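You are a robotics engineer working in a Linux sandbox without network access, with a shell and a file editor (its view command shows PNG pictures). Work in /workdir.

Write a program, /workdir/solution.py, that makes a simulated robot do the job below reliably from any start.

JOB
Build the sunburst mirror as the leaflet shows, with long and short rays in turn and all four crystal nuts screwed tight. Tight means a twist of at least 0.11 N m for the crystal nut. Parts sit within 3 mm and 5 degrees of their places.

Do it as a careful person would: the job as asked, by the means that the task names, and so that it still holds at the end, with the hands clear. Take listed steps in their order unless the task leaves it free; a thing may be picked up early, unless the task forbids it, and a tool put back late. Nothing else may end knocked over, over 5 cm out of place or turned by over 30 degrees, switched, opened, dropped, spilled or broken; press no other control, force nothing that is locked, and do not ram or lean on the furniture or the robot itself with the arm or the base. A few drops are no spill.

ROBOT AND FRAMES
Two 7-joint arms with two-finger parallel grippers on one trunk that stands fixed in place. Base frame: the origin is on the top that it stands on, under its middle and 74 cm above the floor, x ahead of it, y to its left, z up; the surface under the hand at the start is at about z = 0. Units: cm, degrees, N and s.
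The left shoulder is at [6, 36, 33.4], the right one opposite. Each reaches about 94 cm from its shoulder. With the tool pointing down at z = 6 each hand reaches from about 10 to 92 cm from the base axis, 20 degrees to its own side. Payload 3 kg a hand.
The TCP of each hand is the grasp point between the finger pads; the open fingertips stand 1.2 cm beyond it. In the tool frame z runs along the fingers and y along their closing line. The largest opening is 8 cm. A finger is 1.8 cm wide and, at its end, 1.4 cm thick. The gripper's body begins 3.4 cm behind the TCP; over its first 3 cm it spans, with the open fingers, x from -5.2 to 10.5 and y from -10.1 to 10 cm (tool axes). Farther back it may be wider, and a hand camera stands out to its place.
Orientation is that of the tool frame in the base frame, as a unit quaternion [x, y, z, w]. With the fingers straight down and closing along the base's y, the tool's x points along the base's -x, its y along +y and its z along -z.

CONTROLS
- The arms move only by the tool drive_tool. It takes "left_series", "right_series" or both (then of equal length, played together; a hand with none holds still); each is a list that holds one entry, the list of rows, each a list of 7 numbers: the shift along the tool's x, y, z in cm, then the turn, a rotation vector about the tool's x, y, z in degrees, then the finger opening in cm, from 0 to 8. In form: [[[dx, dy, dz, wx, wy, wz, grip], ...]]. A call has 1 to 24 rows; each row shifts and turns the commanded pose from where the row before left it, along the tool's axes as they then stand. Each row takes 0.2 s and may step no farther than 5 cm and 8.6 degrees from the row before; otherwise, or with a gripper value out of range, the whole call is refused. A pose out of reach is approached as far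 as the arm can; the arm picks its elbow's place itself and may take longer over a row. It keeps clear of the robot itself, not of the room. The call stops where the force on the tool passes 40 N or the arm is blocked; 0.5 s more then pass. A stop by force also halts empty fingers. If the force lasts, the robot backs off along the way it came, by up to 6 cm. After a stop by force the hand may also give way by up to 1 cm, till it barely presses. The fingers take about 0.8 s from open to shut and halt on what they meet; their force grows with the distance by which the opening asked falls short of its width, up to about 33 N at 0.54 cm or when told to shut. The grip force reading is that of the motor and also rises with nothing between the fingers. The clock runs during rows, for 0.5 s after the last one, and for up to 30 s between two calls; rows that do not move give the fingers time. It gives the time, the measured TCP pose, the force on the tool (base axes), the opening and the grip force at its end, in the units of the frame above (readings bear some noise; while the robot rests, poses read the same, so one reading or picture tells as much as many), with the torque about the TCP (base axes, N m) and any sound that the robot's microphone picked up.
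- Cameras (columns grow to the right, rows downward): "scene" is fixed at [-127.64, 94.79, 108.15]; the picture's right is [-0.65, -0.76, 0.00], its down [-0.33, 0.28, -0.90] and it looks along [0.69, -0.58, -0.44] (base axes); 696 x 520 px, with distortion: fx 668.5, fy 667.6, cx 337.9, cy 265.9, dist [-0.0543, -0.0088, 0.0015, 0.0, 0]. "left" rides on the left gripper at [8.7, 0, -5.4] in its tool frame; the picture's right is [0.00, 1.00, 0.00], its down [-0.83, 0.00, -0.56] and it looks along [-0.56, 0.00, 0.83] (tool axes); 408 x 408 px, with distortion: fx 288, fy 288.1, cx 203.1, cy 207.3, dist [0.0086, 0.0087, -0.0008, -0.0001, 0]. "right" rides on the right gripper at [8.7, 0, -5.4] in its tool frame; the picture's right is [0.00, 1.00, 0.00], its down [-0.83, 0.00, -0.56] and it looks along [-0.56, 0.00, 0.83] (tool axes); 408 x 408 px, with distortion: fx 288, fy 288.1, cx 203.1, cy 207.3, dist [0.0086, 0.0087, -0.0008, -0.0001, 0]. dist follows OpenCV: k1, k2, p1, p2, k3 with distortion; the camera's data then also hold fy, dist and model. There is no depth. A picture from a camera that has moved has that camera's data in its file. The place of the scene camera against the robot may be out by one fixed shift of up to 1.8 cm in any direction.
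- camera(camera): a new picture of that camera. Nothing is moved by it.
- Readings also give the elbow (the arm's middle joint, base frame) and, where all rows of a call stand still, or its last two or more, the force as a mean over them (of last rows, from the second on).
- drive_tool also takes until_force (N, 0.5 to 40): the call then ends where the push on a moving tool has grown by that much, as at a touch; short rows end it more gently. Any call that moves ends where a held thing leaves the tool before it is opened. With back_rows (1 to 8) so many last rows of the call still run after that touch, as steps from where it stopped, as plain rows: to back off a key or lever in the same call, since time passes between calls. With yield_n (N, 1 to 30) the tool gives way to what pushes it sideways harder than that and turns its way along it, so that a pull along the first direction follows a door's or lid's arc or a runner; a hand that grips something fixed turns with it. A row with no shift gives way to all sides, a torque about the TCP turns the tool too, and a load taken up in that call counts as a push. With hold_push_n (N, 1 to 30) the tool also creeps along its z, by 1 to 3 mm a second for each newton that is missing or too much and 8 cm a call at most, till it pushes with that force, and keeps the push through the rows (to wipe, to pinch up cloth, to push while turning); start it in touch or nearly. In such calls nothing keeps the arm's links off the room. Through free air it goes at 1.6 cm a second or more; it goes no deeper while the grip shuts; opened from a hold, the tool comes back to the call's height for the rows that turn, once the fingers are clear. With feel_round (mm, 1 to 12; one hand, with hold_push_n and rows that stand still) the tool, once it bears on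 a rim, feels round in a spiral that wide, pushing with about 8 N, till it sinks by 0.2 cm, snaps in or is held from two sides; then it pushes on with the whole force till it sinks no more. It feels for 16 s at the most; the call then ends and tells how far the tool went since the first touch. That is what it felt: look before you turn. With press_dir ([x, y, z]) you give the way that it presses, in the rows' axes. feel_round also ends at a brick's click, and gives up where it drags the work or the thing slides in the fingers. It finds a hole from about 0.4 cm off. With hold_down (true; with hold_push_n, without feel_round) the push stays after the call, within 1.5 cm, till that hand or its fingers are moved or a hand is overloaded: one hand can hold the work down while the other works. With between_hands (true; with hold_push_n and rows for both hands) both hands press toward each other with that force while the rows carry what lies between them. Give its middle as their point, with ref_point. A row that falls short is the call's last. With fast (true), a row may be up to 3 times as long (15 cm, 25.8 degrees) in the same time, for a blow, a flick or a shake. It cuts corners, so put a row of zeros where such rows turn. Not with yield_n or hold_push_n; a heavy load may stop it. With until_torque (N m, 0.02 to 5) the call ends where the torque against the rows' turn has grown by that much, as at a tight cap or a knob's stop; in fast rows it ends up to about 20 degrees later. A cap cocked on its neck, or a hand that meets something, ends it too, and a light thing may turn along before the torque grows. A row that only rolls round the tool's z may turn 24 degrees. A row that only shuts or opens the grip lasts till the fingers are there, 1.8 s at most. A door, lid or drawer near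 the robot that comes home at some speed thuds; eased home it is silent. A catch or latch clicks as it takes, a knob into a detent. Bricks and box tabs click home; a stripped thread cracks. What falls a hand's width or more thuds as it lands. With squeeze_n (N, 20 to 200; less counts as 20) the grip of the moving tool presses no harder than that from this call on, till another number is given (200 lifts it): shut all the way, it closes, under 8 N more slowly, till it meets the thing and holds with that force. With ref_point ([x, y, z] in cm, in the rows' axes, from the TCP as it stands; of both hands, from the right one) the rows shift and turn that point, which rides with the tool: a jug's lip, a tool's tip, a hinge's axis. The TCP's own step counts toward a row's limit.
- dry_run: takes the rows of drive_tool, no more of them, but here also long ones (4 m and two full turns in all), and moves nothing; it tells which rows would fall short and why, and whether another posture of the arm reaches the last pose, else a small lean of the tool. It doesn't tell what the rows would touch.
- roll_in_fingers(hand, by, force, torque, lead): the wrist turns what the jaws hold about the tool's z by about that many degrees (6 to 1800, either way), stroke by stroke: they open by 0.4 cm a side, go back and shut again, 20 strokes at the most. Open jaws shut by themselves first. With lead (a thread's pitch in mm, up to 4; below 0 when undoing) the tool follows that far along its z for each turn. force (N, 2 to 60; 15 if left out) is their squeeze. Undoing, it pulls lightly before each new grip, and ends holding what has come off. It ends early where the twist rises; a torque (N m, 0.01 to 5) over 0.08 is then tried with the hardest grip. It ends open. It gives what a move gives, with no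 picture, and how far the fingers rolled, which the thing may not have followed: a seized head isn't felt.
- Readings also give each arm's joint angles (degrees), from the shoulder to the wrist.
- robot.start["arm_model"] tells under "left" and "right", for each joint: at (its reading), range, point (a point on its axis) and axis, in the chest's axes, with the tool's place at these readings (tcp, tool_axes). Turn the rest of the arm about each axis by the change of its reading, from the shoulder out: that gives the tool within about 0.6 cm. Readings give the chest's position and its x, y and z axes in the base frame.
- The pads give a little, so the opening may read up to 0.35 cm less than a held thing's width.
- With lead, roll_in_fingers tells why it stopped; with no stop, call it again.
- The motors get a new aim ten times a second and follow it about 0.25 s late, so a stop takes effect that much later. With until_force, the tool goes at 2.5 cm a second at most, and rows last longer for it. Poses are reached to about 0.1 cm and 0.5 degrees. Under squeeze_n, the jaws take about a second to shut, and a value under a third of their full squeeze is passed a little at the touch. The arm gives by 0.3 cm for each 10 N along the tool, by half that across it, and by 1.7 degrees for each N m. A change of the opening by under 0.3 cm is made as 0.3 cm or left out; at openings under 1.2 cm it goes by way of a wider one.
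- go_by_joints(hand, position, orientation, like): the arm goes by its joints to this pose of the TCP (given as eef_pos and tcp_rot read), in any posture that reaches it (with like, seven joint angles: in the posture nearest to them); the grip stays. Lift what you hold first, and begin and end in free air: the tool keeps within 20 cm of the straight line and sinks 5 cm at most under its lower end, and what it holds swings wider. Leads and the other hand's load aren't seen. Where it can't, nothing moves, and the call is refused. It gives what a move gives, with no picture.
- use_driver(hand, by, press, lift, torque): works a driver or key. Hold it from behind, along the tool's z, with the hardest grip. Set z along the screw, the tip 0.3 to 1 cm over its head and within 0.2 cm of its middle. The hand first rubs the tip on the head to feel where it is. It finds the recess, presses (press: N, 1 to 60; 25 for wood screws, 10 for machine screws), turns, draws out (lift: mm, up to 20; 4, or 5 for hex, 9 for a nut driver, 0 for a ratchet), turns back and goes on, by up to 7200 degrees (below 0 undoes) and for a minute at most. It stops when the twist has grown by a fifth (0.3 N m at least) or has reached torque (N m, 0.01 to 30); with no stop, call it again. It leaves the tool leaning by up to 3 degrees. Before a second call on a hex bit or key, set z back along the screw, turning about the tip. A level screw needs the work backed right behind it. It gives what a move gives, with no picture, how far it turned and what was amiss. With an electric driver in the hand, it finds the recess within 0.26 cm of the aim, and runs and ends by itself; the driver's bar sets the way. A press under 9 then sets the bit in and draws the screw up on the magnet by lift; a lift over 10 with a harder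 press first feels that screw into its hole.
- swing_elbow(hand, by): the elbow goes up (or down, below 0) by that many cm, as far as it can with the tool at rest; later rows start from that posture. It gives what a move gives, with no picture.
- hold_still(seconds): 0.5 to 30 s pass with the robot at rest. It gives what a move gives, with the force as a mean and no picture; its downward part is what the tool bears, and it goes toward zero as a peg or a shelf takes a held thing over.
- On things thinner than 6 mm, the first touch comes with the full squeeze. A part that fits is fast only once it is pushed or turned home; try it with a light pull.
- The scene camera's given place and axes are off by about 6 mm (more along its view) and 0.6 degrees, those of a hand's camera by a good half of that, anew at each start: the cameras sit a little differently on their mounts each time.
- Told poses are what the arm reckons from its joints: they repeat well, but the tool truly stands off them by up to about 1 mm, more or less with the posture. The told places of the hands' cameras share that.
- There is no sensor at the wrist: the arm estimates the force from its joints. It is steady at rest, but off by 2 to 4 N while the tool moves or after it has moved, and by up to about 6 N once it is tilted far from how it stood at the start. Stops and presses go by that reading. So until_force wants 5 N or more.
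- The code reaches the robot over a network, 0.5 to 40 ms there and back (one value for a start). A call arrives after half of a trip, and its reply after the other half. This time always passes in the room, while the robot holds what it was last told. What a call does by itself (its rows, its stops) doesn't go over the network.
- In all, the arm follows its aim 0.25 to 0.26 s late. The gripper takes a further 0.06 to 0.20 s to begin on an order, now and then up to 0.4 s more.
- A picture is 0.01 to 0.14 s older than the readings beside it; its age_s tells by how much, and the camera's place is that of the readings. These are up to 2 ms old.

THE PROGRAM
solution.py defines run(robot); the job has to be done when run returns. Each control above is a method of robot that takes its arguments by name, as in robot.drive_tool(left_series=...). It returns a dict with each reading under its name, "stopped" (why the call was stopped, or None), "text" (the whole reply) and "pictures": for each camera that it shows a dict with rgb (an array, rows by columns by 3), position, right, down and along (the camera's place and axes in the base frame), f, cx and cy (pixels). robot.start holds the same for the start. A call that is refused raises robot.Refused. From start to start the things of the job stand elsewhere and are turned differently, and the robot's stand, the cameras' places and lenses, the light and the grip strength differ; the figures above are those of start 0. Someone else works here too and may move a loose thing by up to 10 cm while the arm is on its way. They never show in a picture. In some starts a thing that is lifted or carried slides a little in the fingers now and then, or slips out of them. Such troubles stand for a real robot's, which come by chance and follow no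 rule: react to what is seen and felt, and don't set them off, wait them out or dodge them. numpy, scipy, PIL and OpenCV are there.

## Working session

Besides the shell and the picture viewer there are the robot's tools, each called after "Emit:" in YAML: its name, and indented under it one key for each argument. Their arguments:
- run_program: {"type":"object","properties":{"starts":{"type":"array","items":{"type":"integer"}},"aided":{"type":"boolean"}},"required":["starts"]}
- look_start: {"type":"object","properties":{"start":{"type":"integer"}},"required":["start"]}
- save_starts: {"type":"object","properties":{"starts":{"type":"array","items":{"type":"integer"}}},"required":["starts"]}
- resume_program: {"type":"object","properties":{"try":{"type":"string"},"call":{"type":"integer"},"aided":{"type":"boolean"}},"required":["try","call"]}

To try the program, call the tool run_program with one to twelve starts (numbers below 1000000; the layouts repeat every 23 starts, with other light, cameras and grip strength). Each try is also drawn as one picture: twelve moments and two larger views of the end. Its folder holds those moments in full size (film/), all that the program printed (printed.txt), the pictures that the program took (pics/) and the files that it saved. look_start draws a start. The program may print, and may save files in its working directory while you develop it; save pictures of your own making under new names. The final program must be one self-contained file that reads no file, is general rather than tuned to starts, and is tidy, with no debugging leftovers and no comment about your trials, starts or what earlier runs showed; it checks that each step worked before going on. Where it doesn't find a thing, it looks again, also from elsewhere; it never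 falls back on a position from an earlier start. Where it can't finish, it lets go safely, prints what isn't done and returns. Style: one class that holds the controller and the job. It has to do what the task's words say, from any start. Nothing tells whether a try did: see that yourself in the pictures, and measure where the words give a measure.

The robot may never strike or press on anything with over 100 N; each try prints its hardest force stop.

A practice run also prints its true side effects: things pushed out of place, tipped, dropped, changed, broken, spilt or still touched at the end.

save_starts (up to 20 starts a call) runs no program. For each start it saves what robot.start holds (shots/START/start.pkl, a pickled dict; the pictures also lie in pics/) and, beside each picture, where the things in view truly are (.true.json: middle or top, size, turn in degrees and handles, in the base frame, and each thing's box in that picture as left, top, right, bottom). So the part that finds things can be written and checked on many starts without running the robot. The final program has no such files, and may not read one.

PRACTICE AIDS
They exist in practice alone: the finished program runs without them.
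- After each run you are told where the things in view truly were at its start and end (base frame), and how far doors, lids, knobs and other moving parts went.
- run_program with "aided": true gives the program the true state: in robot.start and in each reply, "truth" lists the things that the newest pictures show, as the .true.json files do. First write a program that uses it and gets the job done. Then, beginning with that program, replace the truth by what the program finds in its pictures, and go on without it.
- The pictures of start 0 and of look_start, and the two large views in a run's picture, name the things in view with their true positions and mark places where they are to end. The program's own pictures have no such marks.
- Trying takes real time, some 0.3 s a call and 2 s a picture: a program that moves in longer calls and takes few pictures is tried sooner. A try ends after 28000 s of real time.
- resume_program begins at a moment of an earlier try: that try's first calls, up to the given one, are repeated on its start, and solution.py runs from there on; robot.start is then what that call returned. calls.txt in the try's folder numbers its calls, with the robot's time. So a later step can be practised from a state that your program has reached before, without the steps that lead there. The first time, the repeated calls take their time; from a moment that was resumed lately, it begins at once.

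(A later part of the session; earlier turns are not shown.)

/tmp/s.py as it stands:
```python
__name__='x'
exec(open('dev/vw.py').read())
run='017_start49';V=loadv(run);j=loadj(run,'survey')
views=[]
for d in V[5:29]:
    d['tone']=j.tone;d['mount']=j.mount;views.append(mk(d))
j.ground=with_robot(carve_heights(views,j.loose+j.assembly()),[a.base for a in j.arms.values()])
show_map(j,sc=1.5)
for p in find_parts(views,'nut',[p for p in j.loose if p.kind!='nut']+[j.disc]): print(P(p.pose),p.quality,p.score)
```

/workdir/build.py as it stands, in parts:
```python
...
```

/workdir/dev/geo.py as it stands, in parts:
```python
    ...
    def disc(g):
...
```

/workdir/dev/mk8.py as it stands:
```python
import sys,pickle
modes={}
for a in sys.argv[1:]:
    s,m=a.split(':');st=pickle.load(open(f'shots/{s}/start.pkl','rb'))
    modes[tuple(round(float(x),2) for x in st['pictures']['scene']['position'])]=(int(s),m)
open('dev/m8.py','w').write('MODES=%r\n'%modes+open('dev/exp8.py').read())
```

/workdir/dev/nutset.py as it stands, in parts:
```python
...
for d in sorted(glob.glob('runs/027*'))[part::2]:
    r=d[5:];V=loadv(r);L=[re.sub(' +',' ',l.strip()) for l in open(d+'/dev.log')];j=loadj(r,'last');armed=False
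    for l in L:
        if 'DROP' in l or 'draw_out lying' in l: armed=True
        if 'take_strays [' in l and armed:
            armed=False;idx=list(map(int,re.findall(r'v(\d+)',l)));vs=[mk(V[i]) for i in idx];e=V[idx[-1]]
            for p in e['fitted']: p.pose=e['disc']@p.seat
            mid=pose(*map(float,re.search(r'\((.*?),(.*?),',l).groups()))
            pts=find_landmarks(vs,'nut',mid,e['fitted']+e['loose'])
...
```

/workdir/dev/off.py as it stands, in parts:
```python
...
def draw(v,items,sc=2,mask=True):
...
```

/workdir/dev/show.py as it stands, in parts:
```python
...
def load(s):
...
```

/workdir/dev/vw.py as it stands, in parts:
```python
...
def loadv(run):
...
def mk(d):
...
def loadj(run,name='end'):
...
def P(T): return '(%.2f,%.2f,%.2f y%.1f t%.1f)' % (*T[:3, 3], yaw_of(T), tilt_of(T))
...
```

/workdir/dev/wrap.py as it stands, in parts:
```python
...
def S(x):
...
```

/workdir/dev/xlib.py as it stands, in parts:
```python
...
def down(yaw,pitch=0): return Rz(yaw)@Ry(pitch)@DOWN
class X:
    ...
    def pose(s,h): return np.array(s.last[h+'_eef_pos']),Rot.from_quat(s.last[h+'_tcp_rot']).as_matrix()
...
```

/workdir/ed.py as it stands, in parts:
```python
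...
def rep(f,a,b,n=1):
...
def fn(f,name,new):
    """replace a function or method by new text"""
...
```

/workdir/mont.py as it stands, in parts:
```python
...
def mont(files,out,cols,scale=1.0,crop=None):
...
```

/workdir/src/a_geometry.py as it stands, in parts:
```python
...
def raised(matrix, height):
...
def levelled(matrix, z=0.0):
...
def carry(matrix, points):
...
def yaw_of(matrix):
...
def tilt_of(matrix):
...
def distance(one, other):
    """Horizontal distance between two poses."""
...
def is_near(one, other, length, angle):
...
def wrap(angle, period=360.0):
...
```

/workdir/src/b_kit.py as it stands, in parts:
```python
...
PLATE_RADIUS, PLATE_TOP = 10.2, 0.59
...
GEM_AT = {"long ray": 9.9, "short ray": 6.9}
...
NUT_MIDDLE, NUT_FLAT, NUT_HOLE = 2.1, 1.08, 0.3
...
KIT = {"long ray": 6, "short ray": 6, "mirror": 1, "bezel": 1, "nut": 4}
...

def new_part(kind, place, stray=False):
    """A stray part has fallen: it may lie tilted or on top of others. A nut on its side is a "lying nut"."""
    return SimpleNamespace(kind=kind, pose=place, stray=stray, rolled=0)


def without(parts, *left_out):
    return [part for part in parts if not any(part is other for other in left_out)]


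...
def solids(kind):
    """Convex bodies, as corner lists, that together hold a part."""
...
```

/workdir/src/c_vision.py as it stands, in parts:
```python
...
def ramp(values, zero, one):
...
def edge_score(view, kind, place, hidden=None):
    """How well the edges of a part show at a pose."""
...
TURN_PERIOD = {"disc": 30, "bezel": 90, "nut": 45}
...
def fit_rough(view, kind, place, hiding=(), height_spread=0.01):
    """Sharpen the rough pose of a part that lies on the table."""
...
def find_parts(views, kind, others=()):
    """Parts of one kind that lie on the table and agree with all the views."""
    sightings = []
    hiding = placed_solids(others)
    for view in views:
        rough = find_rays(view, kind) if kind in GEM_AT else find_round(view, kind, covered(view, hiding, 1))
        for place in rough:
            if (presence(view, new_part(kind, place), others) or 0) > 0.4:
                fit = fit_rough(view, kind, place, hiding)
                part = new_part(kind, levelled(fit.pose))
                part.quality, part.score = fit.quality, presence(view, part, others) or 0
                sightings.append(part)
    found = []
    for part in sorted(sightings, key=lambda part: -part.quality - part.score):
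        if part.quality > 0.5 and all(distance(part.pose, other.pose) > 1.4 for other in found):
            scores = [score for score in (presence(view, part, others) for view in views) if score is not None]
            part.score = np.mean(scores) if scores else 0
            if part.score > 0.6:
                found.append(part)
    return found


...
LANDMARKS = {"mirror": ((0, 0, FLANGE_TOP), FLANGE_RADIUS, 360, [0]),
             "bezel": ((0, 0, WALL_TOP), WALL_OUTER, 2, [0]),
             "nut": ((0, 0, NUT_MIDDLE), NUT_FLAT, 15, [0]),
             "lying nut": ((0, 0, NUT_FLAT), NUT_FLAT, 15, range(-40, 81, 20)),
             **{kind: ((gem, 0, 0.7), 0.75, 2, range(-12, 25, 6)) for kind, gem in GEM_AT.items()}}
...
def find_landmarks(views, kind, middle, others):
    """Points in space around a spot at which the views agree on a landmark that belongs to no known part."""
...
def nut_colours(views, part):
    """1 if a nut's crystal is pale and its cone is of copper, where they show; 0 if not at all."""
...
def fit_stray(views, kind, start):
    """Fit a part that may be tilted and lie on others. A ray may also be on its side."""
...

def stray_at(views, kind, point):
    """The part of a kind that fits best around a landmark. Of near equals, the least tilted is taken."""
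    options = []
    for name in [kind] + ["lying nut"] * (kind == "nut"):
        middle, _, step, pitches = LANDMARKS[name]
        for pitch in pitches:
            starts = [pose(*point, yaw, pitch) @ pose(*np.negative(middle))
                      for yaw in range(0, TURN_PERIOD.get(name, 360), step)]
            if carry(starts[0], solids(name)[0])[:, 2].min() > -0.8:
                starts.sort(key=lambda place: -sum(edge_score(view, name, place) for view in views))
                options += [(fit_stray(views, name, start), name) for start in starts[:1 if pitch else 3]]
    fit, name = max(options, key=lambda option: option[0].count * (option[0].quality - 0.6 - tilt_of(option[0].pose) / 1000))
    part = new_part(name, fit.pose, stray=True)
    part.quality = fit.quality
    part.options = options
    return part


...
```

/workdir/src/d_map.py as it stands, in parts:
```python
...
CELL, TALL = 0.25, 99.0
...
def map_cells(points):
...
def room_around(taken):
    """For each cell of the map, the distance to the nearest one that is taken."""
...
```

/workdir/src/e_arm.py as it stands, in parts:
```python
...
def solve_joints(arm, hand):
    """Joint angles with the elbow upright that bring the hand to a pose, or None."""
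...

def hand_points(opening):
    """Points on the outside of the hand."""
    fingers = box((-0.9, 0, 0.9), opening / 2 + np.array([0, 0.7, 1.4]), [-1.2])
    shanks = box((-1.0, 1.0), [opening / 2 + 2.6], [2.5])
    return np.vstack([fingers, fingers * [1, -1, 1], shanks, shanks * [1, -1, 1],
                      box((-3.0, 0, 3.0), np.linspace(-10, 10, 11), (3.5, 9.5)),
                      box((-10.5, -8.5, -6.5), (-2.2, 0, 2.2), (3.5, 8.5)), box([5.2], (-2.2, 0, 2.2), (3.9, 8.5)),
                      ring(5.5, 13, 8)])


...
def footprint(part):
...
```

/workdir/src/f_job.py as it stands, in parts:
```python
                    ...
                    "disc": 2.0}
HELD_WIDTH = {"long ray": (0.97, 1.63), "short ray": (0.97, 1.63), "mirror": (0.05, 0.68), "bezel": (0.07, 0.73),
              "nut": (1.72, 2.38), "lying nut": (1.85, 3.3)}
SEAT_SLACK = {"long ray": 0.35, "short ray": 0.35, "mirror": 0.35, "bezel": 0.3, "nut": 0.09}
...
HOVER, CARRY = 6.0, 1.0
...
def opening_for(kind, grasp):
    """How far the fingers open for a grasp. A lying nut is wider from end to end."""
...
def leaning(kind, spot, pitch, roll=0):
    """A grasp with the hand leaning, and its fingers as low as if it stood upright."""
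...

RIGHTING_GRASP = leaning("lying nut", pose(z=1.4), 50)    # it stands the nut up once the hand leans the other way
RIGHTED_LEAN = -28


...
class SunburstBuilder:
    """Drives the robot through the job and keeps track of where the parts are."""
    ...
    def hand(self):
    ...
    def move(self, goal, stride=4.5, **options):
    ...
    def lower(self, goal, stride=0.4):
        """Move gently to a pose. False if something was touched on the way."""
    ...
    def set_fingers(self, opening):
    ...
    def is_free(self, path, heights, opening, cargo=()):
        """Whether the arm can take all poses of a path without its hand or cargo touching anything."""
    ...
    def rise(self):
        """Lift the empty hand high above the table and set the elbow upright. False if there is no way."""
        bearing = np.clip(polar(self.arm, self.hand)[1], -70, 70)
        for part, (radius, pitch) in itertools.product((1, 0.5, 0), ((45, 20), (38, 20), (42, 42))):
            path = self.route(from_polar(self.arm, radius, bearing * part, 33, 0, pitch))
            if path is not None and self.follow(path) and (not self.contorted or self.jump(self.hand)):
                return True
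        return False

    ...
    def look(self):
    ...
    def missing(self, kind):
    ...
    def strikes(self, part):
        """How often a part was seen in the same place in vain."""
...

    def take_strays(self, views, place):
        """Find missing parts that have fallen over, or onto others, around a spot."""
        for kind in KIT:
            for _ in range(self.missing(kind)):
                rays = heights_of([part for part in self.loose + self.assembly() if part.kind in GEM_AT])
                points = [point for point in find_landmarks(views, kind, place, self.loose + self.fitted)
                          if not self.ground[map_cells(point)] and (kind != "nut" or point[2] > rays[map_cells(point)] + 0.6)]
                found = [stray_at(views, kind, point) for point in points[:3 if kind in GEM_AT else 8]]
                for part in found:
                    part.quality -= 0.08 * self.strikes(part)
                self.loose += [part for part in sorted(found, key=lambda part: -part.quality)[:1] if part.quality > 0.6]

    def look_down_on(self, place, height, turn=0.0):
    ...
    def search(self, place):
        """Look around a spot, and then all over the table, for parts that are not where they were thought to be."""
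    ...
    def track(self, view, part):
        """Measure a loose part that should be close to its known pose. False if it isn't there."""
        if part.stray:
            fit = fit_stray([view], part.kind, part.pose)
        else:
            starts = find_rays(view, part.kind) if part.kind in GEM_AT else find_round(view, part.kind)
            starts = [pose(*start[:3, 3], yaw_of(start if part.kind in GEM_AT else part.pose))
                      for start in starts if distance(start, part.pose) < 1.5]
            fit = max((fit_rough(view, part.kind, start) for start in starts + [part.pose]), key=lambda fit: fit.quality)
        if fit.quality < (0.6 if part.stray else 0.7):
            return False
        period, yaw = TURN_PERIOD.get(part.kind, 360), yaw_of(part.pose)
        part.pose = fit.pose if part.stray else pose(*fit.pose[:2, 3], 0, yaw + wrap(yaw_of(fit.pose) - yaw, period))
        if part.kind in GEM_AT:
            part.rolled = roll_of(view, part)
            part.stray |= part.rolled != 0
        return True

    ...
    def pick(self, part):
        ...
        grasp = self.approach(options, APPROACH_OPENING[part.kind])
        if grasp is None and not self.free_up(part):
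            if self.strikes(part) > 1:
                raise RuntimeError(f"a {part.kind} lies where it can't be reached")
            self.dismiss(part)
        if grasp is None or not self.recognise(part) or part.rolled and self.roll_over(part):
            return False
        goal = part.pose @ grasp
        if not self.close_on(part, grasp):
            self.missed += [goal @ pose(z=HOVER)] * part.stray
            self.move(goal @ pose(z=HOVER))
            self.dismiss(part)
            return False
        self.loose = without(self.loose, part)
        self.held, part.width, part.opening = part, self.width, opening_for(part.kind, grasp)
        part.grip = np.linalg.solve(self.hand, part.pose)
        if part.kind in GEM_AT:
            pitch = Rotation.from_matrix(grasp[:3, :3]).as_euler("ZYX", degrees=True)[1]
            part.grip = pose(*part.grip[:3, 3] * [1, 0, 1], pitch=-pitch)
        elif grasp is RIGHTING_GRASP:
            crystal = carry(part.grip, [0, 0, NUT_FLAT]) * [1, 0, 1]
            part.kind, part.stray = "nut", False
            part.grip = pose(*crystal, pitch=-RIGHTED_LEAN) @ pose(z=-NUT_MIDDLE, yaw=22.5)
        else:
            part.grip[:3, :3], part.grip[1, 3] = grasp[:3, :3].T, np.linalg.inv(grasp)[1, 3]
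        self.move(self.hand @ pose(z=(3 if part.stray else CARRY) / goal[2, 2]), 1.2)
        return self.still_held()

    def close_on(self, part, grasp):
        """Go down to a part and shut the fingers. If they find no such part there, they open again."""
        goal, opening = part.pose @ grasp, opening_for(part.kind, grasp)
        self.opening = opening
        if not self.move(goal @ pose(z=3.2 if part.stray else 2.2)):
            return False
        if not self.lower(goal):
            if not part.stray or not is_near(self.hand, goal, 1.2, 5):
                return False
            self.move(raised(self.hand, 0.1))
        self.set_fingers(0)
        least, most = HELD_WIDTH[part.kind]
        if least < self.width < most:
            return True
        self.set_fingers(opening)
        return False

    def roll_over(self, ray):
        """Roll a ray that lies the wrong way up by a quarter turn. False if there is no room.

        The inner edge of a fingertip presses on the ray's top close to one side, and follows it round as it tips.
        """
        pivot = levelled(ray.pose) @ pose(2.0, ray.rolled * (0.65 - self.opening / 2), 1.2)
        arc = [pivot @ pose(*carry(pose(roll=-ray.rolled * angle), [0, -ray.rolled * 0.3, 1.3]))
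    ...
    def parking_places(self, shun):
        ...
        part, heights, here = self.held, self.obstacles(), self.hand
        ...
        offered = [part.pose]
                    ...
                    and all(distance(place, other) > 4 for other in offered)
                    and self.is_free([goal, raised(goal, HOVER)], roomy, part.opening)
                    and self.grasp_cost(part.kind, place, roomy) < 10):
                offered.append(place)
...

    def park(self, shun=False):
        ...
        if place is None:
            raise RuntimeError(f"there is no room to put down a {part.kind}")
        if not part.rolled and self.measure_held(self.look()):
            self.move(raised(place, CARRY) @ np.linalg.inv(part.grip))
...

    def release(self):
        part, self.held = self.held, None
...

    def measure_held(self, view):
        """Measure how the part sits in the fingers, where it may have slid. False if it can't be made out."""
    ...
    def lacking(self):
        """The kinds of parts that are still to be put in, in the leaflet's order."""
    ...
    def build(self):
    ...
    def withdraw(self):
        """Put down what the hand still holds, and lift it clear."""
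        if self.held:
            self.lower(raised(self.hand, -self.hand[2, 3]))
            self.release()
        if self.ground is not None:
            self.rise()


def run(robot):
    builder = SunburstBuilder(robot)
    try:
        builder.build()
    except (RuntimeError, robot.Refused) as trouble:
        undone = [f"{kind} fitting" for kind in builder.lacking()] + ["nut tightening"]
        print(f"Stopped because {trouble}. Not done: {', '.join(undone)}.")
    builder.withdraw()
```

```bash
cd /workdir && cat > /tmp/e.py <<'E'
import sys;sys.path.insert(0,'.')
from ed import *
fn('b','new_part','''
def new_part(kind, place, stray=False):
    """A stray part has fallen: it may lie tilted or on top of others.

    A nut that has toppled is a "lying nut". Its pose is kept level, and .tip says how far its cone points upward.
    """
    return SimpleNamespace(kind=kind, pose=place, stray=stray, rolled=0, tip=0)
''')
fn('c','stray_at','''
def take_pose(part, place):
    """Give a stray part the pose that was fitted to it."""
    if part.kind == "lying nut":
        part.tip = np.degrees(np.arctan2(-place[2, 0], place[2, 2]))
        place = pose(*carry(place, [0, 0, NUT_FLAT]), yaw_of(place @ pose(pitch=-part.tip))) @ pose(z=-NUT_FLAT)
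    part.pose = place


def stray_at(views, kind, point):
    """The part of a kind that fits best around a landmark. Of near equals, the least tilted is taken."""
    options = []
    for name in [kind] + ["lying nut"] * (kind == "nut"):
        middle, _, step, pitches = LANDMARKS[name]
        for pitch in pitches:
            starts = [pose(*point, yaw, pitch) @ pose(*np.negative(middle))
                      for yaw in range(0, TURN_PERIOD.get(name, 360), step)]
            if carry(starts[0], solids(name)[0])[:, 2].min() > -0.8:
                starts.sort(key=lambda place: -sum(edge_score(view, name, place) for view in views))
                fits = [fit_stray(views, name, start) for start in starts[:1 if pitch else 3]]
                options += [(fit.count * (fit.quality - 0.6 - tilt_of(fit.pose) / 1000), name, fit) for fit in fits]
    _, name, fit = max(options, key=lambda option: option[0])
    part = new_part(name, None, stray=True)
    take_pose(part, fit.pose)
    part.quality = fit.quality - (kind == "nut") * 8 / (fit.count + 1)
    return part
''')
rep('f','''HELD_WIDTH = {"long ray": (0.97, 1.63), "short ray": (0.97, 1.63), "mirror": (0.05, 0.68), "bezel": (0.07, 0.73),
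              "nut": (1.72, 2.38), "lying nut": (1.85, 3.3)}''','''HELD_WIDTHS = {"long ray": [(0.97, 1.63)], "short ray": [(0.97, 1.63)], "mirror": [(0.05, 0.68)],
               "bezel": [(0.07, 0.73)], "nut": [(1.72, 2.3)], "lying nut": [(1.8, 2.28), (2.9, 3.3)]}''')
rep('f','(42, 42))):','(50, -28))):')
fn('f','doubt','''
    def mapped(self, part):
        """1 for a find on something mapped. A nut's look-alikes are taller, and so seem to lie a little aside."""
        room = room_around(self.ground > 0)[map_cells(footprint(part).mean(0))]
        return ramp(room, 2.0 if part.kind.endswith("nut") else CELL, 0)

    def doubt(self, part):
        """Below 0 for a find that can be trusted. Look-alikes lie far from the kit at first, and are mapped later."""
        if self.ground is None:
            foreign = max(0, distance(part.pose, self.disc.pose) - 55) / 60
        else:
            foreign = self.mapped(part) * (0.3 if part.kind in self.overlooked else 1) + 0.2 * self.strikes(part)
        perched = np.linalg.norm((footprint(part) - self.disc.pose[:3, 3])[:, :2], axis=1).min() < PLATE_RADIUS - 0.8
        return foreign + perched + (1.45 if part.kind == "nut" else 1.62) - part.quality - part.score
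''')
fn('f','take_strays','''
    def take_strays(self, views, place):
        """Find missing parts that have fallen over, or onto others, around a spot."""
        for kind in KIT:
            for _ in range(self.missing(kind)):
                points = [point for point in find_landmarks(views, kind, place, self.loose + self.fitted)
                          if not self.ground[map_cells(point)]]
                found = [stray_at(views, kind, point) for point in points[:3 if kind in GEM_AT else 6]]
                for part in found:
                    part.quality -= 0.08 * self.strikes(part) + 0.2 * self.mapped(part) * (kind == "nut")
                self.loose += [part for part in sorted(found, key=lambda part: -part.quality)[:1] if part.quality > 0.6]
''')
rep('f','''            fit = fit_stray([view], part.kind, part.pose)
        else:
''','''            starts = [part.pose @ pose(z=NUT_FLAT, pitch=tip) @ pose(z=-NUT_FLAT) for tip in {part.tip, 0}]
            fits = [fit_stray([view], part.kind, start) for start in starts]
        else:
''')
rep('f','''            fit = max((fit_rough(view, part.kind, start) for start in starts + [part.pose]), key=lambda fit: fit.quality)
        if fit.quality''','''            fits = [fit_rough(view, part.kind, start) for start in starts + [part.pose]]
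        fit = max(fits, key=lambda fit: fit.quality)
        if fit.quality''')
rep('f','''        part.pose = fit.pose if part.stray else pose(*fit.pose[:2, 3], 0, yaw + wrap(yaw_of(fit.pose) - yaw, period))
''','''        take_pose(part, fit.pose if part.stray else pose(*fit.pose[:2, 3], 0, yaw + wrap(yaw_of(fit.pose) - yaw, period)))
''')
rep('c','"""Give a stray part the pose that was fitted to it."""','"""Give a part the pose that was fitted to it."""')
rep('f','''            crystal = carry(part.grip, [0, 0, NUT_FLAT]) * [1, 0, 1]
            part.kind, part.stray = "nut", False
            part.grip = pose(*crystal, pitch=-RIGHTED_LEAN) @ pose(z=-NUT_MIDDLE, yaw=22.5)
''','''            plan_righting(part)
''')
rep('f','''RIGHTING_GRASP = leaning("lying nut", pose(z=1.4), 50)    # it stands the nut up once the hand leans the other way
RIGHTED_LEAN = -28
''','''RIGHTING_LEAN, RIGHTED_LEAN = 50, -28
RIGHTING_GRASP = leaning("lying nut", pose(z=1.4), RIGHTING_LEAN)


def plan_righting(nut):
    """Restate a lying nut's grip, so that the hand leans the other way to put it down.

    That stands the nut up; one whose cone pointed upward is laid flat first.
    """
    crystal = carry(nut.grip, [0, 0, NUT_FLAT]) * [1, 0, 1]
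    if nut.tip > 20:
        nut.grip = pose(*crystal, pitch=-max(RIGHTED_LEAN, RIGHTING_LEAN - nut.tip)) @ pose(z=-NUT_FLAT)
    else:
        nut.kind = "nut"
        nut.grip = pose(*crystal, pitch=-max(RIGHTED_LEAN, RIGHTING_LEAN - 100 - nut.tip)) @ pose(z=-NUT_MIDDLE, yaw=22.5)
    nut.tip = 0
''')
fn('f','close_on','''
    def close_on(self, part, grasp):
        """Go down to a part and shut the fingers. If they find no such part there, they open again.

        A stray nut is tried higher up if the fingers have caught something beside it too.
        """
        goal, opening = part.pose @ grasp, opening_for(part.kind, grasp)
        self.opening = opening
        if not self.move(goal @ pose(z=3.4 if part.stray else 2.2)):
            return False
        if not self.lower(goal):
            if not part.stray or not is_near(self.hand, goal, 1.2, 5):
                return False
            self.move(raised(self.hand, 0.1))
        while True:
            self.set_fingers(0)
            caught = self.width
            if any(least < caught < most for least, most in HELD_WIDTHS[part.kind]):
                return True
            self.set_fingers(opening)
            if not (part.stray and caught > 2 and self.hand[2, 3] < goal[2, 3] + 1.2 and self.move(raised(self.hand, 0.35))):
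                return False
''')
rep('f','''                    and self.is_free([goal, raised(goal, HOVER)], roomy, part.opening)
''','''                    and self.is_free([goal, raised(goal, HOVER)], roomy, part.opening) and is_handy(self.arm, goal)
''')
rep('e','''def hand_points(opening):''','''def is_handy(arm, hand):
    """Whether the hand can take a pose without the wrist flipping over."""
    joints = solve_joints(arm, hand)
    return joints is not None and abs(joints[4]) < 75


def hand_points(opening):''')
rep('f','''            raise RuntimeError(f"there is no room to put down a {part.kind}")
        if not part.rolled and self.measure_held(self.look()):''','''            self.set_down()
            return self.search(self.hand)
        if not part.rolled and abs(part.tip) < 20 and self.measure_held(self.look()):''')
rep('f','''    def release(self):''','''    def set_down(self):
        """Lower the held part right where it is until it touches, and let go."""
        self.lower(raised(self.hand, -self.hand[2, 3]))
        self.release()

    def release(self):''')
rep('f','''            self.lower(raised(self.hand, -self.hand[2, 3]))
            self.release()
        if self.ground''','''            self.set_down()
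        if self.ground''')
E
python /tmp/e.py; grep -n "HELD_WIDTH\b" -r dev/*.py src | head
cat > dev/nuteval.py <<'E'
__name__='x'
exec(open('dev/vw.py').read())
part=int(sys.argv[1]);S=pickle.load(open('/tmp/nutset%d.pkl'%part,'rb'));out=[];J={}
for c in S:
    j=J.setdefault(c['run'],None) or loadj(c['run'],'last');J[c['run']]=j
    vs=[mk(d) for d in c['views']];t=time.time();res=[];e=c['views'][-1]
    pts=find_landmarks(vs,'nut',pose(*c['pts'][0][:2]),e['fitted']+e['loose'])
    for n,p in enumerate(pts[:1]+[p for p in pts[1:] if not j.ground[map_cells(p)]][:5]):
        q=stray_at(vs,'nut',p);res.append((q.quality-.2*j.mapped(q)*(n>0),q.kind,q.pose@pose(z=NUT_FLAT,pitch=q.tip)@pose(z=-NUT_FLAT),n,(n,j.mapped(q)),q))
    out.append(dict(run=c['run'],idx=c['idx'],res=res,t=time.time()-t))
pickle.dump(out,open('/tmp/nutres%d.pkl'%part,'wb'))
E
export OMP_NUM_THREADS=1 OPENBLAS_NUM_THREADS=1; time (python dev/nuteval.py 0 & python dev/nuteval.py 1; wait)
cat > /tmp/t.py <<'E'
__name__='x'
exec(open('dev/vw.py').read())
R=sum((pickle.load(open('/tmp/nutres%d.pkl'%p,'rb')) for p in (0,1)),[]);S=sum((pickle.load(open('/tmp/nutset%d.pkl'%p,'rb')) for p in (0,1)),[])
a=[];b=[];tr=[]
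for n,(r,c) in enumerate(zip(R,S)):
    res=sorted(r['res'],key=lambda x:-x[0]);o=[x for x in res[1:] if distance(x[2],res[0][2])>3]
    a.append(res[0][0]);b.append(o[0][0] if o else 0)
    if res[0][3] or a[-1]<.7 or b[-1]>.66: print(n+1,c['run'],c['idx'],'rank',res[0][3],'%.2f %.2f'%(a[-1],b[-1]),P(res[0][2]),o and (o[0][1],P(o[0][2])))
    d=c['next']
    if d and d['opening']<7:
        v=mk(d);q=res[0][5]
        if distance(v.hand,q.pose)<7:
            f=max((fit_stray([v],q.kind,q.pose@pose(z=NUT_FLAT,pitch=t)@pose(z=-NUT_FLAT)) for t in {q.tip,0}),key=lambda f:f.quality);tr.append(f.quality)
            if f.quality<.66: print('   track',n+1,c['run'],c['idx'][-1]+1,'%.2f'%f.quality,'col %.2f'%nut_colours([v],new_part(q.kind,f.pose)))
print(np.percentile(a,[0,5,25,50]),np.percentile(b,[50,75,90,100]),len(tr),np.percentile(tr,[0,5,25,50]),np.mean([r['t'] for r in R]))
E
python /tmp/t.py
```

```text
dev/sim.py:37:        j.w=np.mean(HELD_WIDTH[p.kind]);j.last=p;return super().pick(p)
5 027_start106 [59, 60] rank 0 0.49 0.33 (30.49,29.70,0.21 y119.5 t66.4) ('lying nut', '(36.58,37.08,3.00 y-167.9 t40.0)')
8 027_start106 [104] rank 0 0.53 0.51 (30.44,29.56,0.33 y120.4 t64.5) ('lying nut', '(16.90,33.61,2.13 y-134.2 t0.8)')
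   track 8 027_start106 105 0.05 col 0.11
28 027_start111 [170, 171, 172] rank 1 0.85 0.49 (26.14,16.46,0.03 y-104.7 t5.4) ('lying nut', '(30.02,29.83,0.51 y75.5 t52.6)')
33 027_start116 [134, 135, 136] rank 1 0.80 0.54 (33.87,17.15,0.12 y-150.7 t14.7) ('lying nut', '(48.52,13.41,-0.02 y84.4 t2.7)')
44 027_start122 [147, 148, 149] rank 1 0.89 0.52 (33.38,14.87,0.10 y-5.2 t7.6) ('lying nut', '(22.78,10.05,-0.05 y168.0 t20.1)')
45 027_start122 [154, 155, 156] rank 1 0.86 0.52 (30.39,16.56,-0.01 y-5.4 t5.4) ('lying nut', '(31.51,10.17,-0.11 y132.5 t4.3)')
51 027_start122 [287, 288, 289] rank 0 0.81 0.73 (38.10,2.28,2.24 y-93.0 t13.1) ('lying nut', '(37.23,-0.65,3.55 y153.7 t35.7)')
52 027_start126 [138, 139, 140] rank 5 0.50 0.48 (29.17,2.64,1.26 y34.3 t0.2) ('lying nut', '(29.78,19.54,0.69 y91.0 t56.4)')
   track 52 027_start126 141 0.00 col 0.00
54 027_start126 [161, 162, 163] rank 1 0.79 0.49 (22.49,2.90,2.72 y15.1 t0.4) ('nut', '(19.01,1.96,-0.39 y14.8 t1.1)')
56 027_start126 [173, 174, 175] rank 1 0.79 0.64 (37.36,16.01,0.06 y-29.4 t1.8) ('lying nut', '(31.02,20.00,0.51 y149.3 t80.5)')
   track 58 027_start126 197 0.59 col 1.00
   track 59 027_start126 201 0.57 col 1.00
61 027_start126 [211, 212, 213] rank 1 0.87 0.43 (35.40,14.35,0.11 y-2.9 t6.9) ('lying nut', '(29.79,19.46,0.25 y74.7 t66.4)')
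81 027_start131 [186, 187, 188] rank 1 0.90 0.36 (19.99,80.26,-0.10 y-101.7 t0.2) ('lying nut', '(29.44,84.88,0.13 y42.6 t59.4)')
84 027_start108 [40, 41, 42] rank 1 0.84 0.44 (25.94,79.94,-0.13 y-131.7 t6.8) ('lying nut', '(39.56,88.71,-0.22 y-62.5 t2.5)')
85 027_start108 [46, 47, 48] rank 1 0.82 0.44 (23.13,80.11,-0.04 y-127.6 t2.4) ('lying nut', '(39.22,88.50,0.13 y-61.4 t15.1)')
89 027_start108 [95, 96, 97] rank 1 0.72 0.40 (37.11,68.01,-0.05 y-161.5 t3.9) ('lying nut', '(25.49,63.01,0.03 y-133.3 t20.4)')
90 027_start108 [114, 115, 116] rank 1 0.83 0.47 (23.85,73.23,0.27 y121.7 t43.7) ('lying nut', '(29.38,84.95,0.31 y62.8 t58.6)')
91 027_start108 [118, 119, 120] rank 1 0.83 0.44 (23.85,73.25,0.24 y121.5 t43.4) ('lying nut', '(29.37,84.94,0.40 y61.8 t58.4)')
92 027_start108 [175, 176, 177] rank 2 0.84 0.78 (23.87,73.23,0.32 y121.7 t44.0) ('lying nut', '(39.96,71.56,0.03 y-90.7 t2.0)')
93 027_start108 [188, 189, 190] rank 1 0.82 0.80 (37.88,78.76,0.09 y-91.7 t7.0) ('lying nut', '(23.80,73.30,0.52 y121.0 t43.6)')
95 027_start108 [210, 211, 212] rank 5 0.58 0.47 (42.03,50.47,-0.23 y26.8 t0.3) ('lying nut', '(36.68,55.25,0.35 y99.2 t40.7)')
   track 95 027_start108 213 0.09 col 0.16
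96 027_start108 [216, 217, 218] rank 1 0.48 0.42 (36.62,55.65,-0.01 y104.4 t17.7) ('lying nut', '(42.31,48.22,0.92 y-74.2 t75.7)')
97 027_start108 [224, 225, 226] rank 2 0.47 0.44 (42.33,48.29,0.88 y-74.3 t78.5) ('lying nut', '(36.58,55.70,-0.14 y105.3 t16.8)')
   track 97 027_start108 227 0.29 col 0.49
98 027_start108 [228, 229, 230] rank 3 0.45 0.44 (42.30,48.24,0.87 y-74.7 t78.1) ('lying nut', '(36.48,55.96,-0.08 y102.9 t0.3)')
100 027_start114 [158] rank 1 0.84 0.59 (33.51,17.16,-0.11 y-94.9 t0.5) ('lying nut', '(30.35,28.00,3.81 y64.5 t56.3)')
111 027_start121 [141] rank 3 0.72 0.59 (23.91,11.67,1.71 y-61.0 t0.4) ('lying nut', '(31.19,30.41,0.92 y163.8 t81.6)')
   track 111 027_start121 142 0.00 col 0.00
115 027_start121 [172, 173, 174] rank 1 0.88 0.59 (35.76,19.09,0.21 y73.6 t21.8) ('lying nut', '(41.29,14.06,1.27 y90.0 t1.6)')
118 027_start121 [195, 196, 197] rank 3 0.83 0.60 (38.73,6.96,2.29 y-47.1 t21.0) ('lying nut', '(46.71,0.67,1.37 y-33.2 t64.3)')
122 027_start124 [197, 198, 199] rank 2 0.87 0.47 (24.27,4.02,2.29 y47.7 t24.8) ('lying nut', '(15.66,16.04,0.04 y132.6 t25.1)')
123 027_start124 [288, 289, 290] rank 0 0.93 0.92 (16.82,-11.78,-0.05 y65.1 t0.1) ('lying nut', '(24.31,4.05,2.34 y48.4 t24.6)')
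124 027_start124 [299, 300, 301] rank 0 0.90 0.75 (38.63,2.86,0.16 y2.4 t5.0) ('lying nut', '(24.22,4.38,2.32 y-3.1 t17.5)')
125 027_start124 [303, 304, 305] rank 0 0.90 0.75 (38.78,2.71,0.32 y-2.0 t44.5) ('lying nut', '(24.71,4.48,2.19 y15.8 t18.7)')
126 027_start124 [341, 342, 343] rank 0 0.93 0.71 (38.81,2.70,0.35 y-2.8 t43.7) ('lying nut', '(24.76,4.59,2.40 y43.2 t17.2)')
127 027_start124 [345, 346, 347] rank 0 0.92 0.77 (38.80,2.69,0.41 y-2.8 t44.2) ('lying nut', '(24.47,4.41,2.02 y36.7 t1.8)')
131 027_start128 [191, 192, 193] rank 0 0.66 0.48 (31.31,-0.70,0.66 y152.6 t8.5) ('nut', '(26.27,6.01,-0.68 y29.0 t0.6)')
132 027_start128 [224, 225, 226] rank 1 0.88 0.67 (28.57,5.36,0.27 y25.0 t27.1) ('lying nut', '(31.09,-0.48,1.21 y147.9 t21.0)')
133 027_start128 [228, 229, 230] rank 2 0.87 0.74 (28.58,5.35,0.23 y25.5 t27.0) ('lying nut', '(30.56,-1.17,1.00 y25.5 t23.7)')
134 027_start128 [232, 233, 234] rank 1 0.86 0.67 (28.58,5.36,0.18 y24.6 t27.2) ('lying nut', '(31.12,-0.52,1.12 y147.9 t21.3)')
139 027_start135 [141, 142, 143] rank 1 0.89 0.49 (20.71,71.74,0.03 y-29.6 t0.6) ('lying nut', '(28.69,65.66,0.91 y-164.7 t84.7)')
142 027_start135 [243, 244] rank 0 0.60 0.57 (30.81,91.17,0.10 y-151.0 t68.7) ('lying nut', '(42.89,77.82,0.79 y-59.6 t75.5)')
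   track 142 027_start135 245 0.00 col 0.00
143 027_start135 [269, 270, 271] rank 0 0.74 0.67 (38.41,61.35,2.72 y-76.2 t3.0) ('lying nut', '(43.31,64.97,2.26 y-79.4 t1.2)')
[0.45 0.61 0.8  0.83] [0.5  0.55 0.62 0.92] 130 [0.   0.58 0.85 0.89] 4.914035833544201
real	6m49.849s
user	11m50.696s
sys	0m1.422s
```

```bash
cd /workdir && export OMP_NUM_THREADS=1 OPENBLAS_NUM_THREADS=1; python dev/stray.py 027_start126:138,139,140:nut | cut -c1-90; cat > /tmp/t.py <<'E'
__name__='x'
exec(open('dev/vw.py').read())
R=sum((pickle.load(open('/tmp/nutres%d.pkl'%p,'rb')) for p in (0,1)),[]);S=sum((pickle.load(open('/tmp/nutset%d.pkl'%p,'rb')) for p in (0,1)),[])
ims=[]
for n in (52,58,59,111):
    r,c=R[n-1],S[n-1];q=max(r['res'],key=lambda x:x[0])[5];v=mk(c['next'])
    f=max((fit_stray([v],q.kind,q.pose@pose(z=NUT_FLAT,pitch=t)@pose(z=-NUT_FLAT)) for t in {q.tip,0}),key=lambda f:f.quality)
    ims.append(draw(v,[(q.kind,f.pose)],2,False));print(q.tip,P(q.pose),P(f.pose))
mont(ims,'v/a.png',2,.7)
E
python /tmp/t.py
```

```text
027_start126:138,139,140:nut [138, 139, 140] 1.4s 9.7s 30
    [30.  20.5  1.1] lying nut (29.96,20.61,-0.18 y89.7 t0.0) q0.48 
    [29.   0.7  3.2] lying nut (29.12,0.93,2.11 y-124.7 t0.0) q0.76 
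    [39.6 -2.8  1.4] nut (39.66,-2.60,-0.50 y16.3 t0.3) q0.27 
    [31.  15.5  1.1] lying nut (30.85,15.75,0.10 y101.4 t0.0) q0.33 
    [16.3 11.   1.4] lying nut (16.43,11.08,0.28 y137.9 t0.0) q0.41 
    [30.  18.9  3.9] lying nut (29.97,19.26,2.48 y-58.7 t0.0) q0.24 
    [36.1  9.2  1.4] nut (36.16,9.36,-0.76 y31.3 t0.3) q0.31 
    [26.3 -1.5  3.2] lying nut (26.28,-1.60,2.11 y1.8 t0.0) q0.29 
    [28.2 11.4  1.1] lying nut (28.37,11.38,-0.18 y165.9 t0.0) q0.44 
    [28.8  2.9  2.1] lying nut (28.72,2.90,0.84 y150.1 t0.0) q0.59 
    [36.  -1.6  1.8] nut (35.91,-1.46,-0.49 y16.2 t0.5) q0.44 
    [33.6  6.2  1.8] lying nut (33.76,6.41,0.72 y39.3 t0.0) q0.54 
0 (29.17,2.64,1.26 y34.3 t0.2) (29.17,2.75,1.21 y34.2 t0.6)
-1.20913536205149 (39.93,6.79,0.11 y79.1 t0.0) (39.96,6.84,0.05 y77.8 t0.6)
-1.2124427647200522 (39.94,6.77,0.14 y78.6 t0.0) (39.97,6.82,0.01 y74.6 t0.8)
-0.3576670594293931 (23.91,11.68,1.71 y-61.0 t0.0) (23.71,11.64,1.65 y-60.5 t2.5)
```

View /workdir/v/a.png

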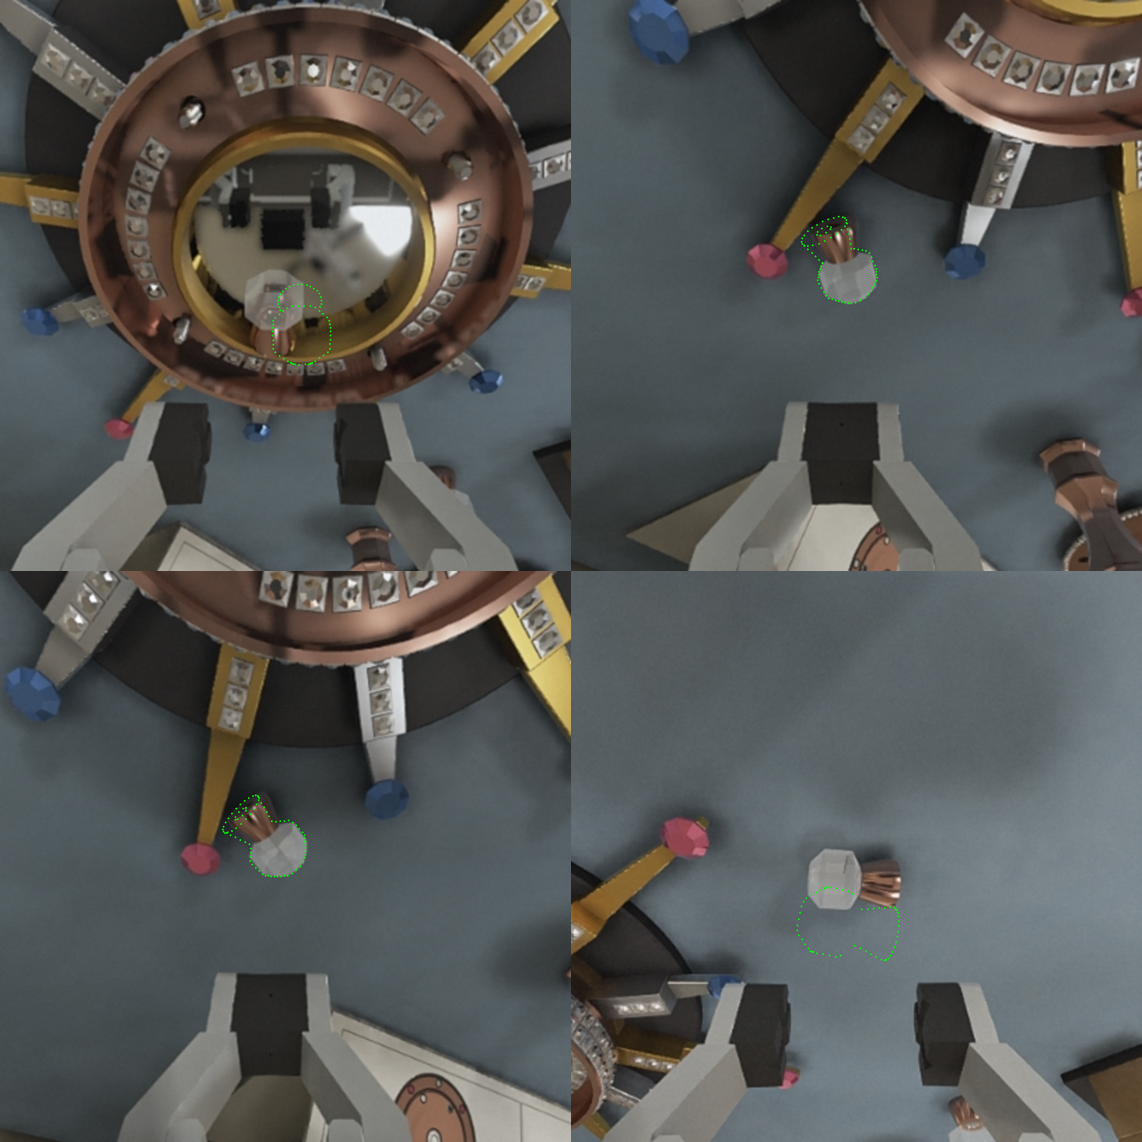

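```bash
cd /workdir && cat > /tmp/e.py <<'E'
import sys;sys.path.insert(0,'.')
from ed import *
rep('f','''            starts = [part.pose @ pose(z=NUT_FLAT, pitch=tip) @ pose(z=-NUT_FLAT) for tip in {part.tip, 0}]
            fits = [fit_stray([view], part.kind, start) for start in starts]
''','''            turns = itertools.product((0, -18, 18) if part.kind == "lying nut" else [0], {part.tip, 0})
            fits = [fit_stray([view], part.kind, part.pose @ pose(0, 0, NUT_FLAT, *turn) @ pose(z=-NUT_FLAT))
                    for turn in turns]
''')
rep('f','points[:3 if kind in GEM_AT else 6]','points[:3 if kind in GEM_AT else 8]')
fn('f','run','''
def run(robot):
    builder = SunburstBuilder(robot)
    try:
        builder.build()
    except Exception as trouble:
        undone = [f"{kind} fitting" for kind in builder.lacking()] + ["nut tightening"]
        print(f"Stopped: {trouble}. Not done: {', '.join(undone)}.")
    try:
        builder.withdraw()
    except robot.Refused as trouble:
        print(f"The hand could not be lifted clear: {trouble}.")
''')
E
python /tmp/e.py; sed -i 's/np.mean(HELD_WIDTH\[p.kind\])/np.mean(HELD_WIDTHS[p.kind][0])/' dev/sim.py
cat > dev/strayreg.py <<'E'
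__name__='x'
exec(open('dev/vw.py').read())
import re
old={}
for f in sorted(glob.glob('/tmp/src_bak7/[a-e]_*.py')): exec(open(f).read(),old)
for d in sorted(glob.glob('runs/02[0-4]*'))[int(sys.argv[1])::2]:
    r=d[5:]
    if not os.path.exists(d+'/dev.log'): continue
    L=[re.sub(' +',' ',l.strip()) for l in open(d+'/dev.log') if 'take_strays [' in l]
    if not L: continue
    V=loadv(r);n=0
    for l in L:
        idx=list(map(int,re.findall(r'v(\d+)',l)));e=V[idx[-1]]
        miss=[k for k in KIT if k!='nut' and sum(p.kind==k for p in e['loose']+e['fitted']+[e['held']] if p)<KIT[k]]
        if not miss or n>2: continue
        n+=1;vs=[mk(V[i]) for i in idx]
        for p in e['fitted']: p.pose=e['disc']@p.seat
        mid=pose(*map(float,re.search(r'\((.*?),(.*?),',l).groups()));k=miss[0]
        pts=find_landmarks(vs,k,mid,e['fitted']+e['loose'])[:2]
        if not pts: continue
        a,b=(max((f(vs,k,p) for p in pts),key=lambda p:p.quality) for f in (old['stray_at'],stray_at))
        same=is_near(levelled(a.pose),levelled(b.pose),.5,5)
        print('same' if same else 'DIFF',r,idx,k,'%.2f %.2f'%(a.quality,b.quality),*([] if same else [P(a.pose),P(b.pose)]),flush=True)
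E
export OMP_NUM_THREADS=1 OPENBLAS_NUM_THREADS=1; (python dev/strayreg.py 0 > /tmp/r0.txt & python dev/strayreg.py 1 > /tmp/r1.txt; wait); cat /tmp/r0.txt /tmp/r1.txt | grep -c same; cat /tmp/r0.txt /tmp/r1.txt | grep DIFF; cat /tmp/r?.txt | awk '/same/{d=$NF-$(NF-1); if (d<-0.03||d>0.03) print}'
```

```text
8Traceback (most recent call last):
  File "/workdir/dev/strayreg.py", line 13, in <module>
    idx=list(map(int,re.findall(r'v(\d+)',l)));e=V[idx[-1]]
                                                 ~^^^^^^^^^
IndexError: list index out of range
Traceback (most recent call last):
  File "/workdir/dev/strayreg.py", line 13, in <module>
    idx=list(map(int,re.findall(r'v(\d+)',l)));e=V[idx[-1]]
                                                 ~^^^^^^^^^
IndexError: list index out of range
```

```bash
cd /workdir && sed -i 's/idx=list(map(int,re.findall(r.v(\\d+).,l)));e=V\[idx\[-1\]\]/idx=list(map(int,re.findall(r"v(\\d+)",l)))\n        if idx[-1]>=len(V): continue\n        e=V[idx[-1]]/' dev/strayreg.py; export OMP_NUM_THREADS=1 OPENBLAS_NUM_THREADS=1; (python dev/strayreg.py 0 > /tmp/r0.txt & python dev/strayreg.py 1 > /tmp/r1.txt; wait); cat /tmp/r0.txt /tmp/r1.txt | grep -c same; cat /tmp/r0.txt /tmp/r1.txt | grep DIFF; cat /tmp/r?.txt | awk '/same/{d=$NF-$(NF-1); if (d<-0.03||d>0.03) print}'
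```

```text
11
```

```bash
cd /workdir && export OMP_NUM_THREADS=1 OPENBLAS_NUM_THREADS=1; (timeout 550 python dev/sim.py 0 0 9 > /tmp/s0.txt 2>&1 & timeout 550 python dev/sim.py 0 0 21 > /tmp/s1.txt 2>&1; wait); tail -n 3 /tmp/s0.txt /tmp/s1.txt | cut -c1-200; python dev/mk8.py 102:table 109:table 112:table 117:over 118:over 119:over 123:over 125:over 127:over 129:over 130:table 132:over && python build.py m8 && cp -r src /tmp/src_bak8
```

```text
==> /tmp/s0.txt <==
9 r 18 spot [45. 64.] {'park': 9, 'high': np.int64(0), 'slide': 1, 'reloc': 1, 'drag10/2.1': 1} z>2: 0.40 of 1825 14s ok

==> /tmp/s1.txt <==
21 l 18 spot [ 57. -50.] {'park': 9, 'high': np.int64(0), 'slide': 1, 'reloc': 5, 'drag-9/2.1': 1, 'drag50/1.9': 1, 'drag50/2.3': 1, 'noik': 2, 'drag31/2.3': 1, 'drag10/2.1': 1} z>2: 0.59 of 1550 25s 
```

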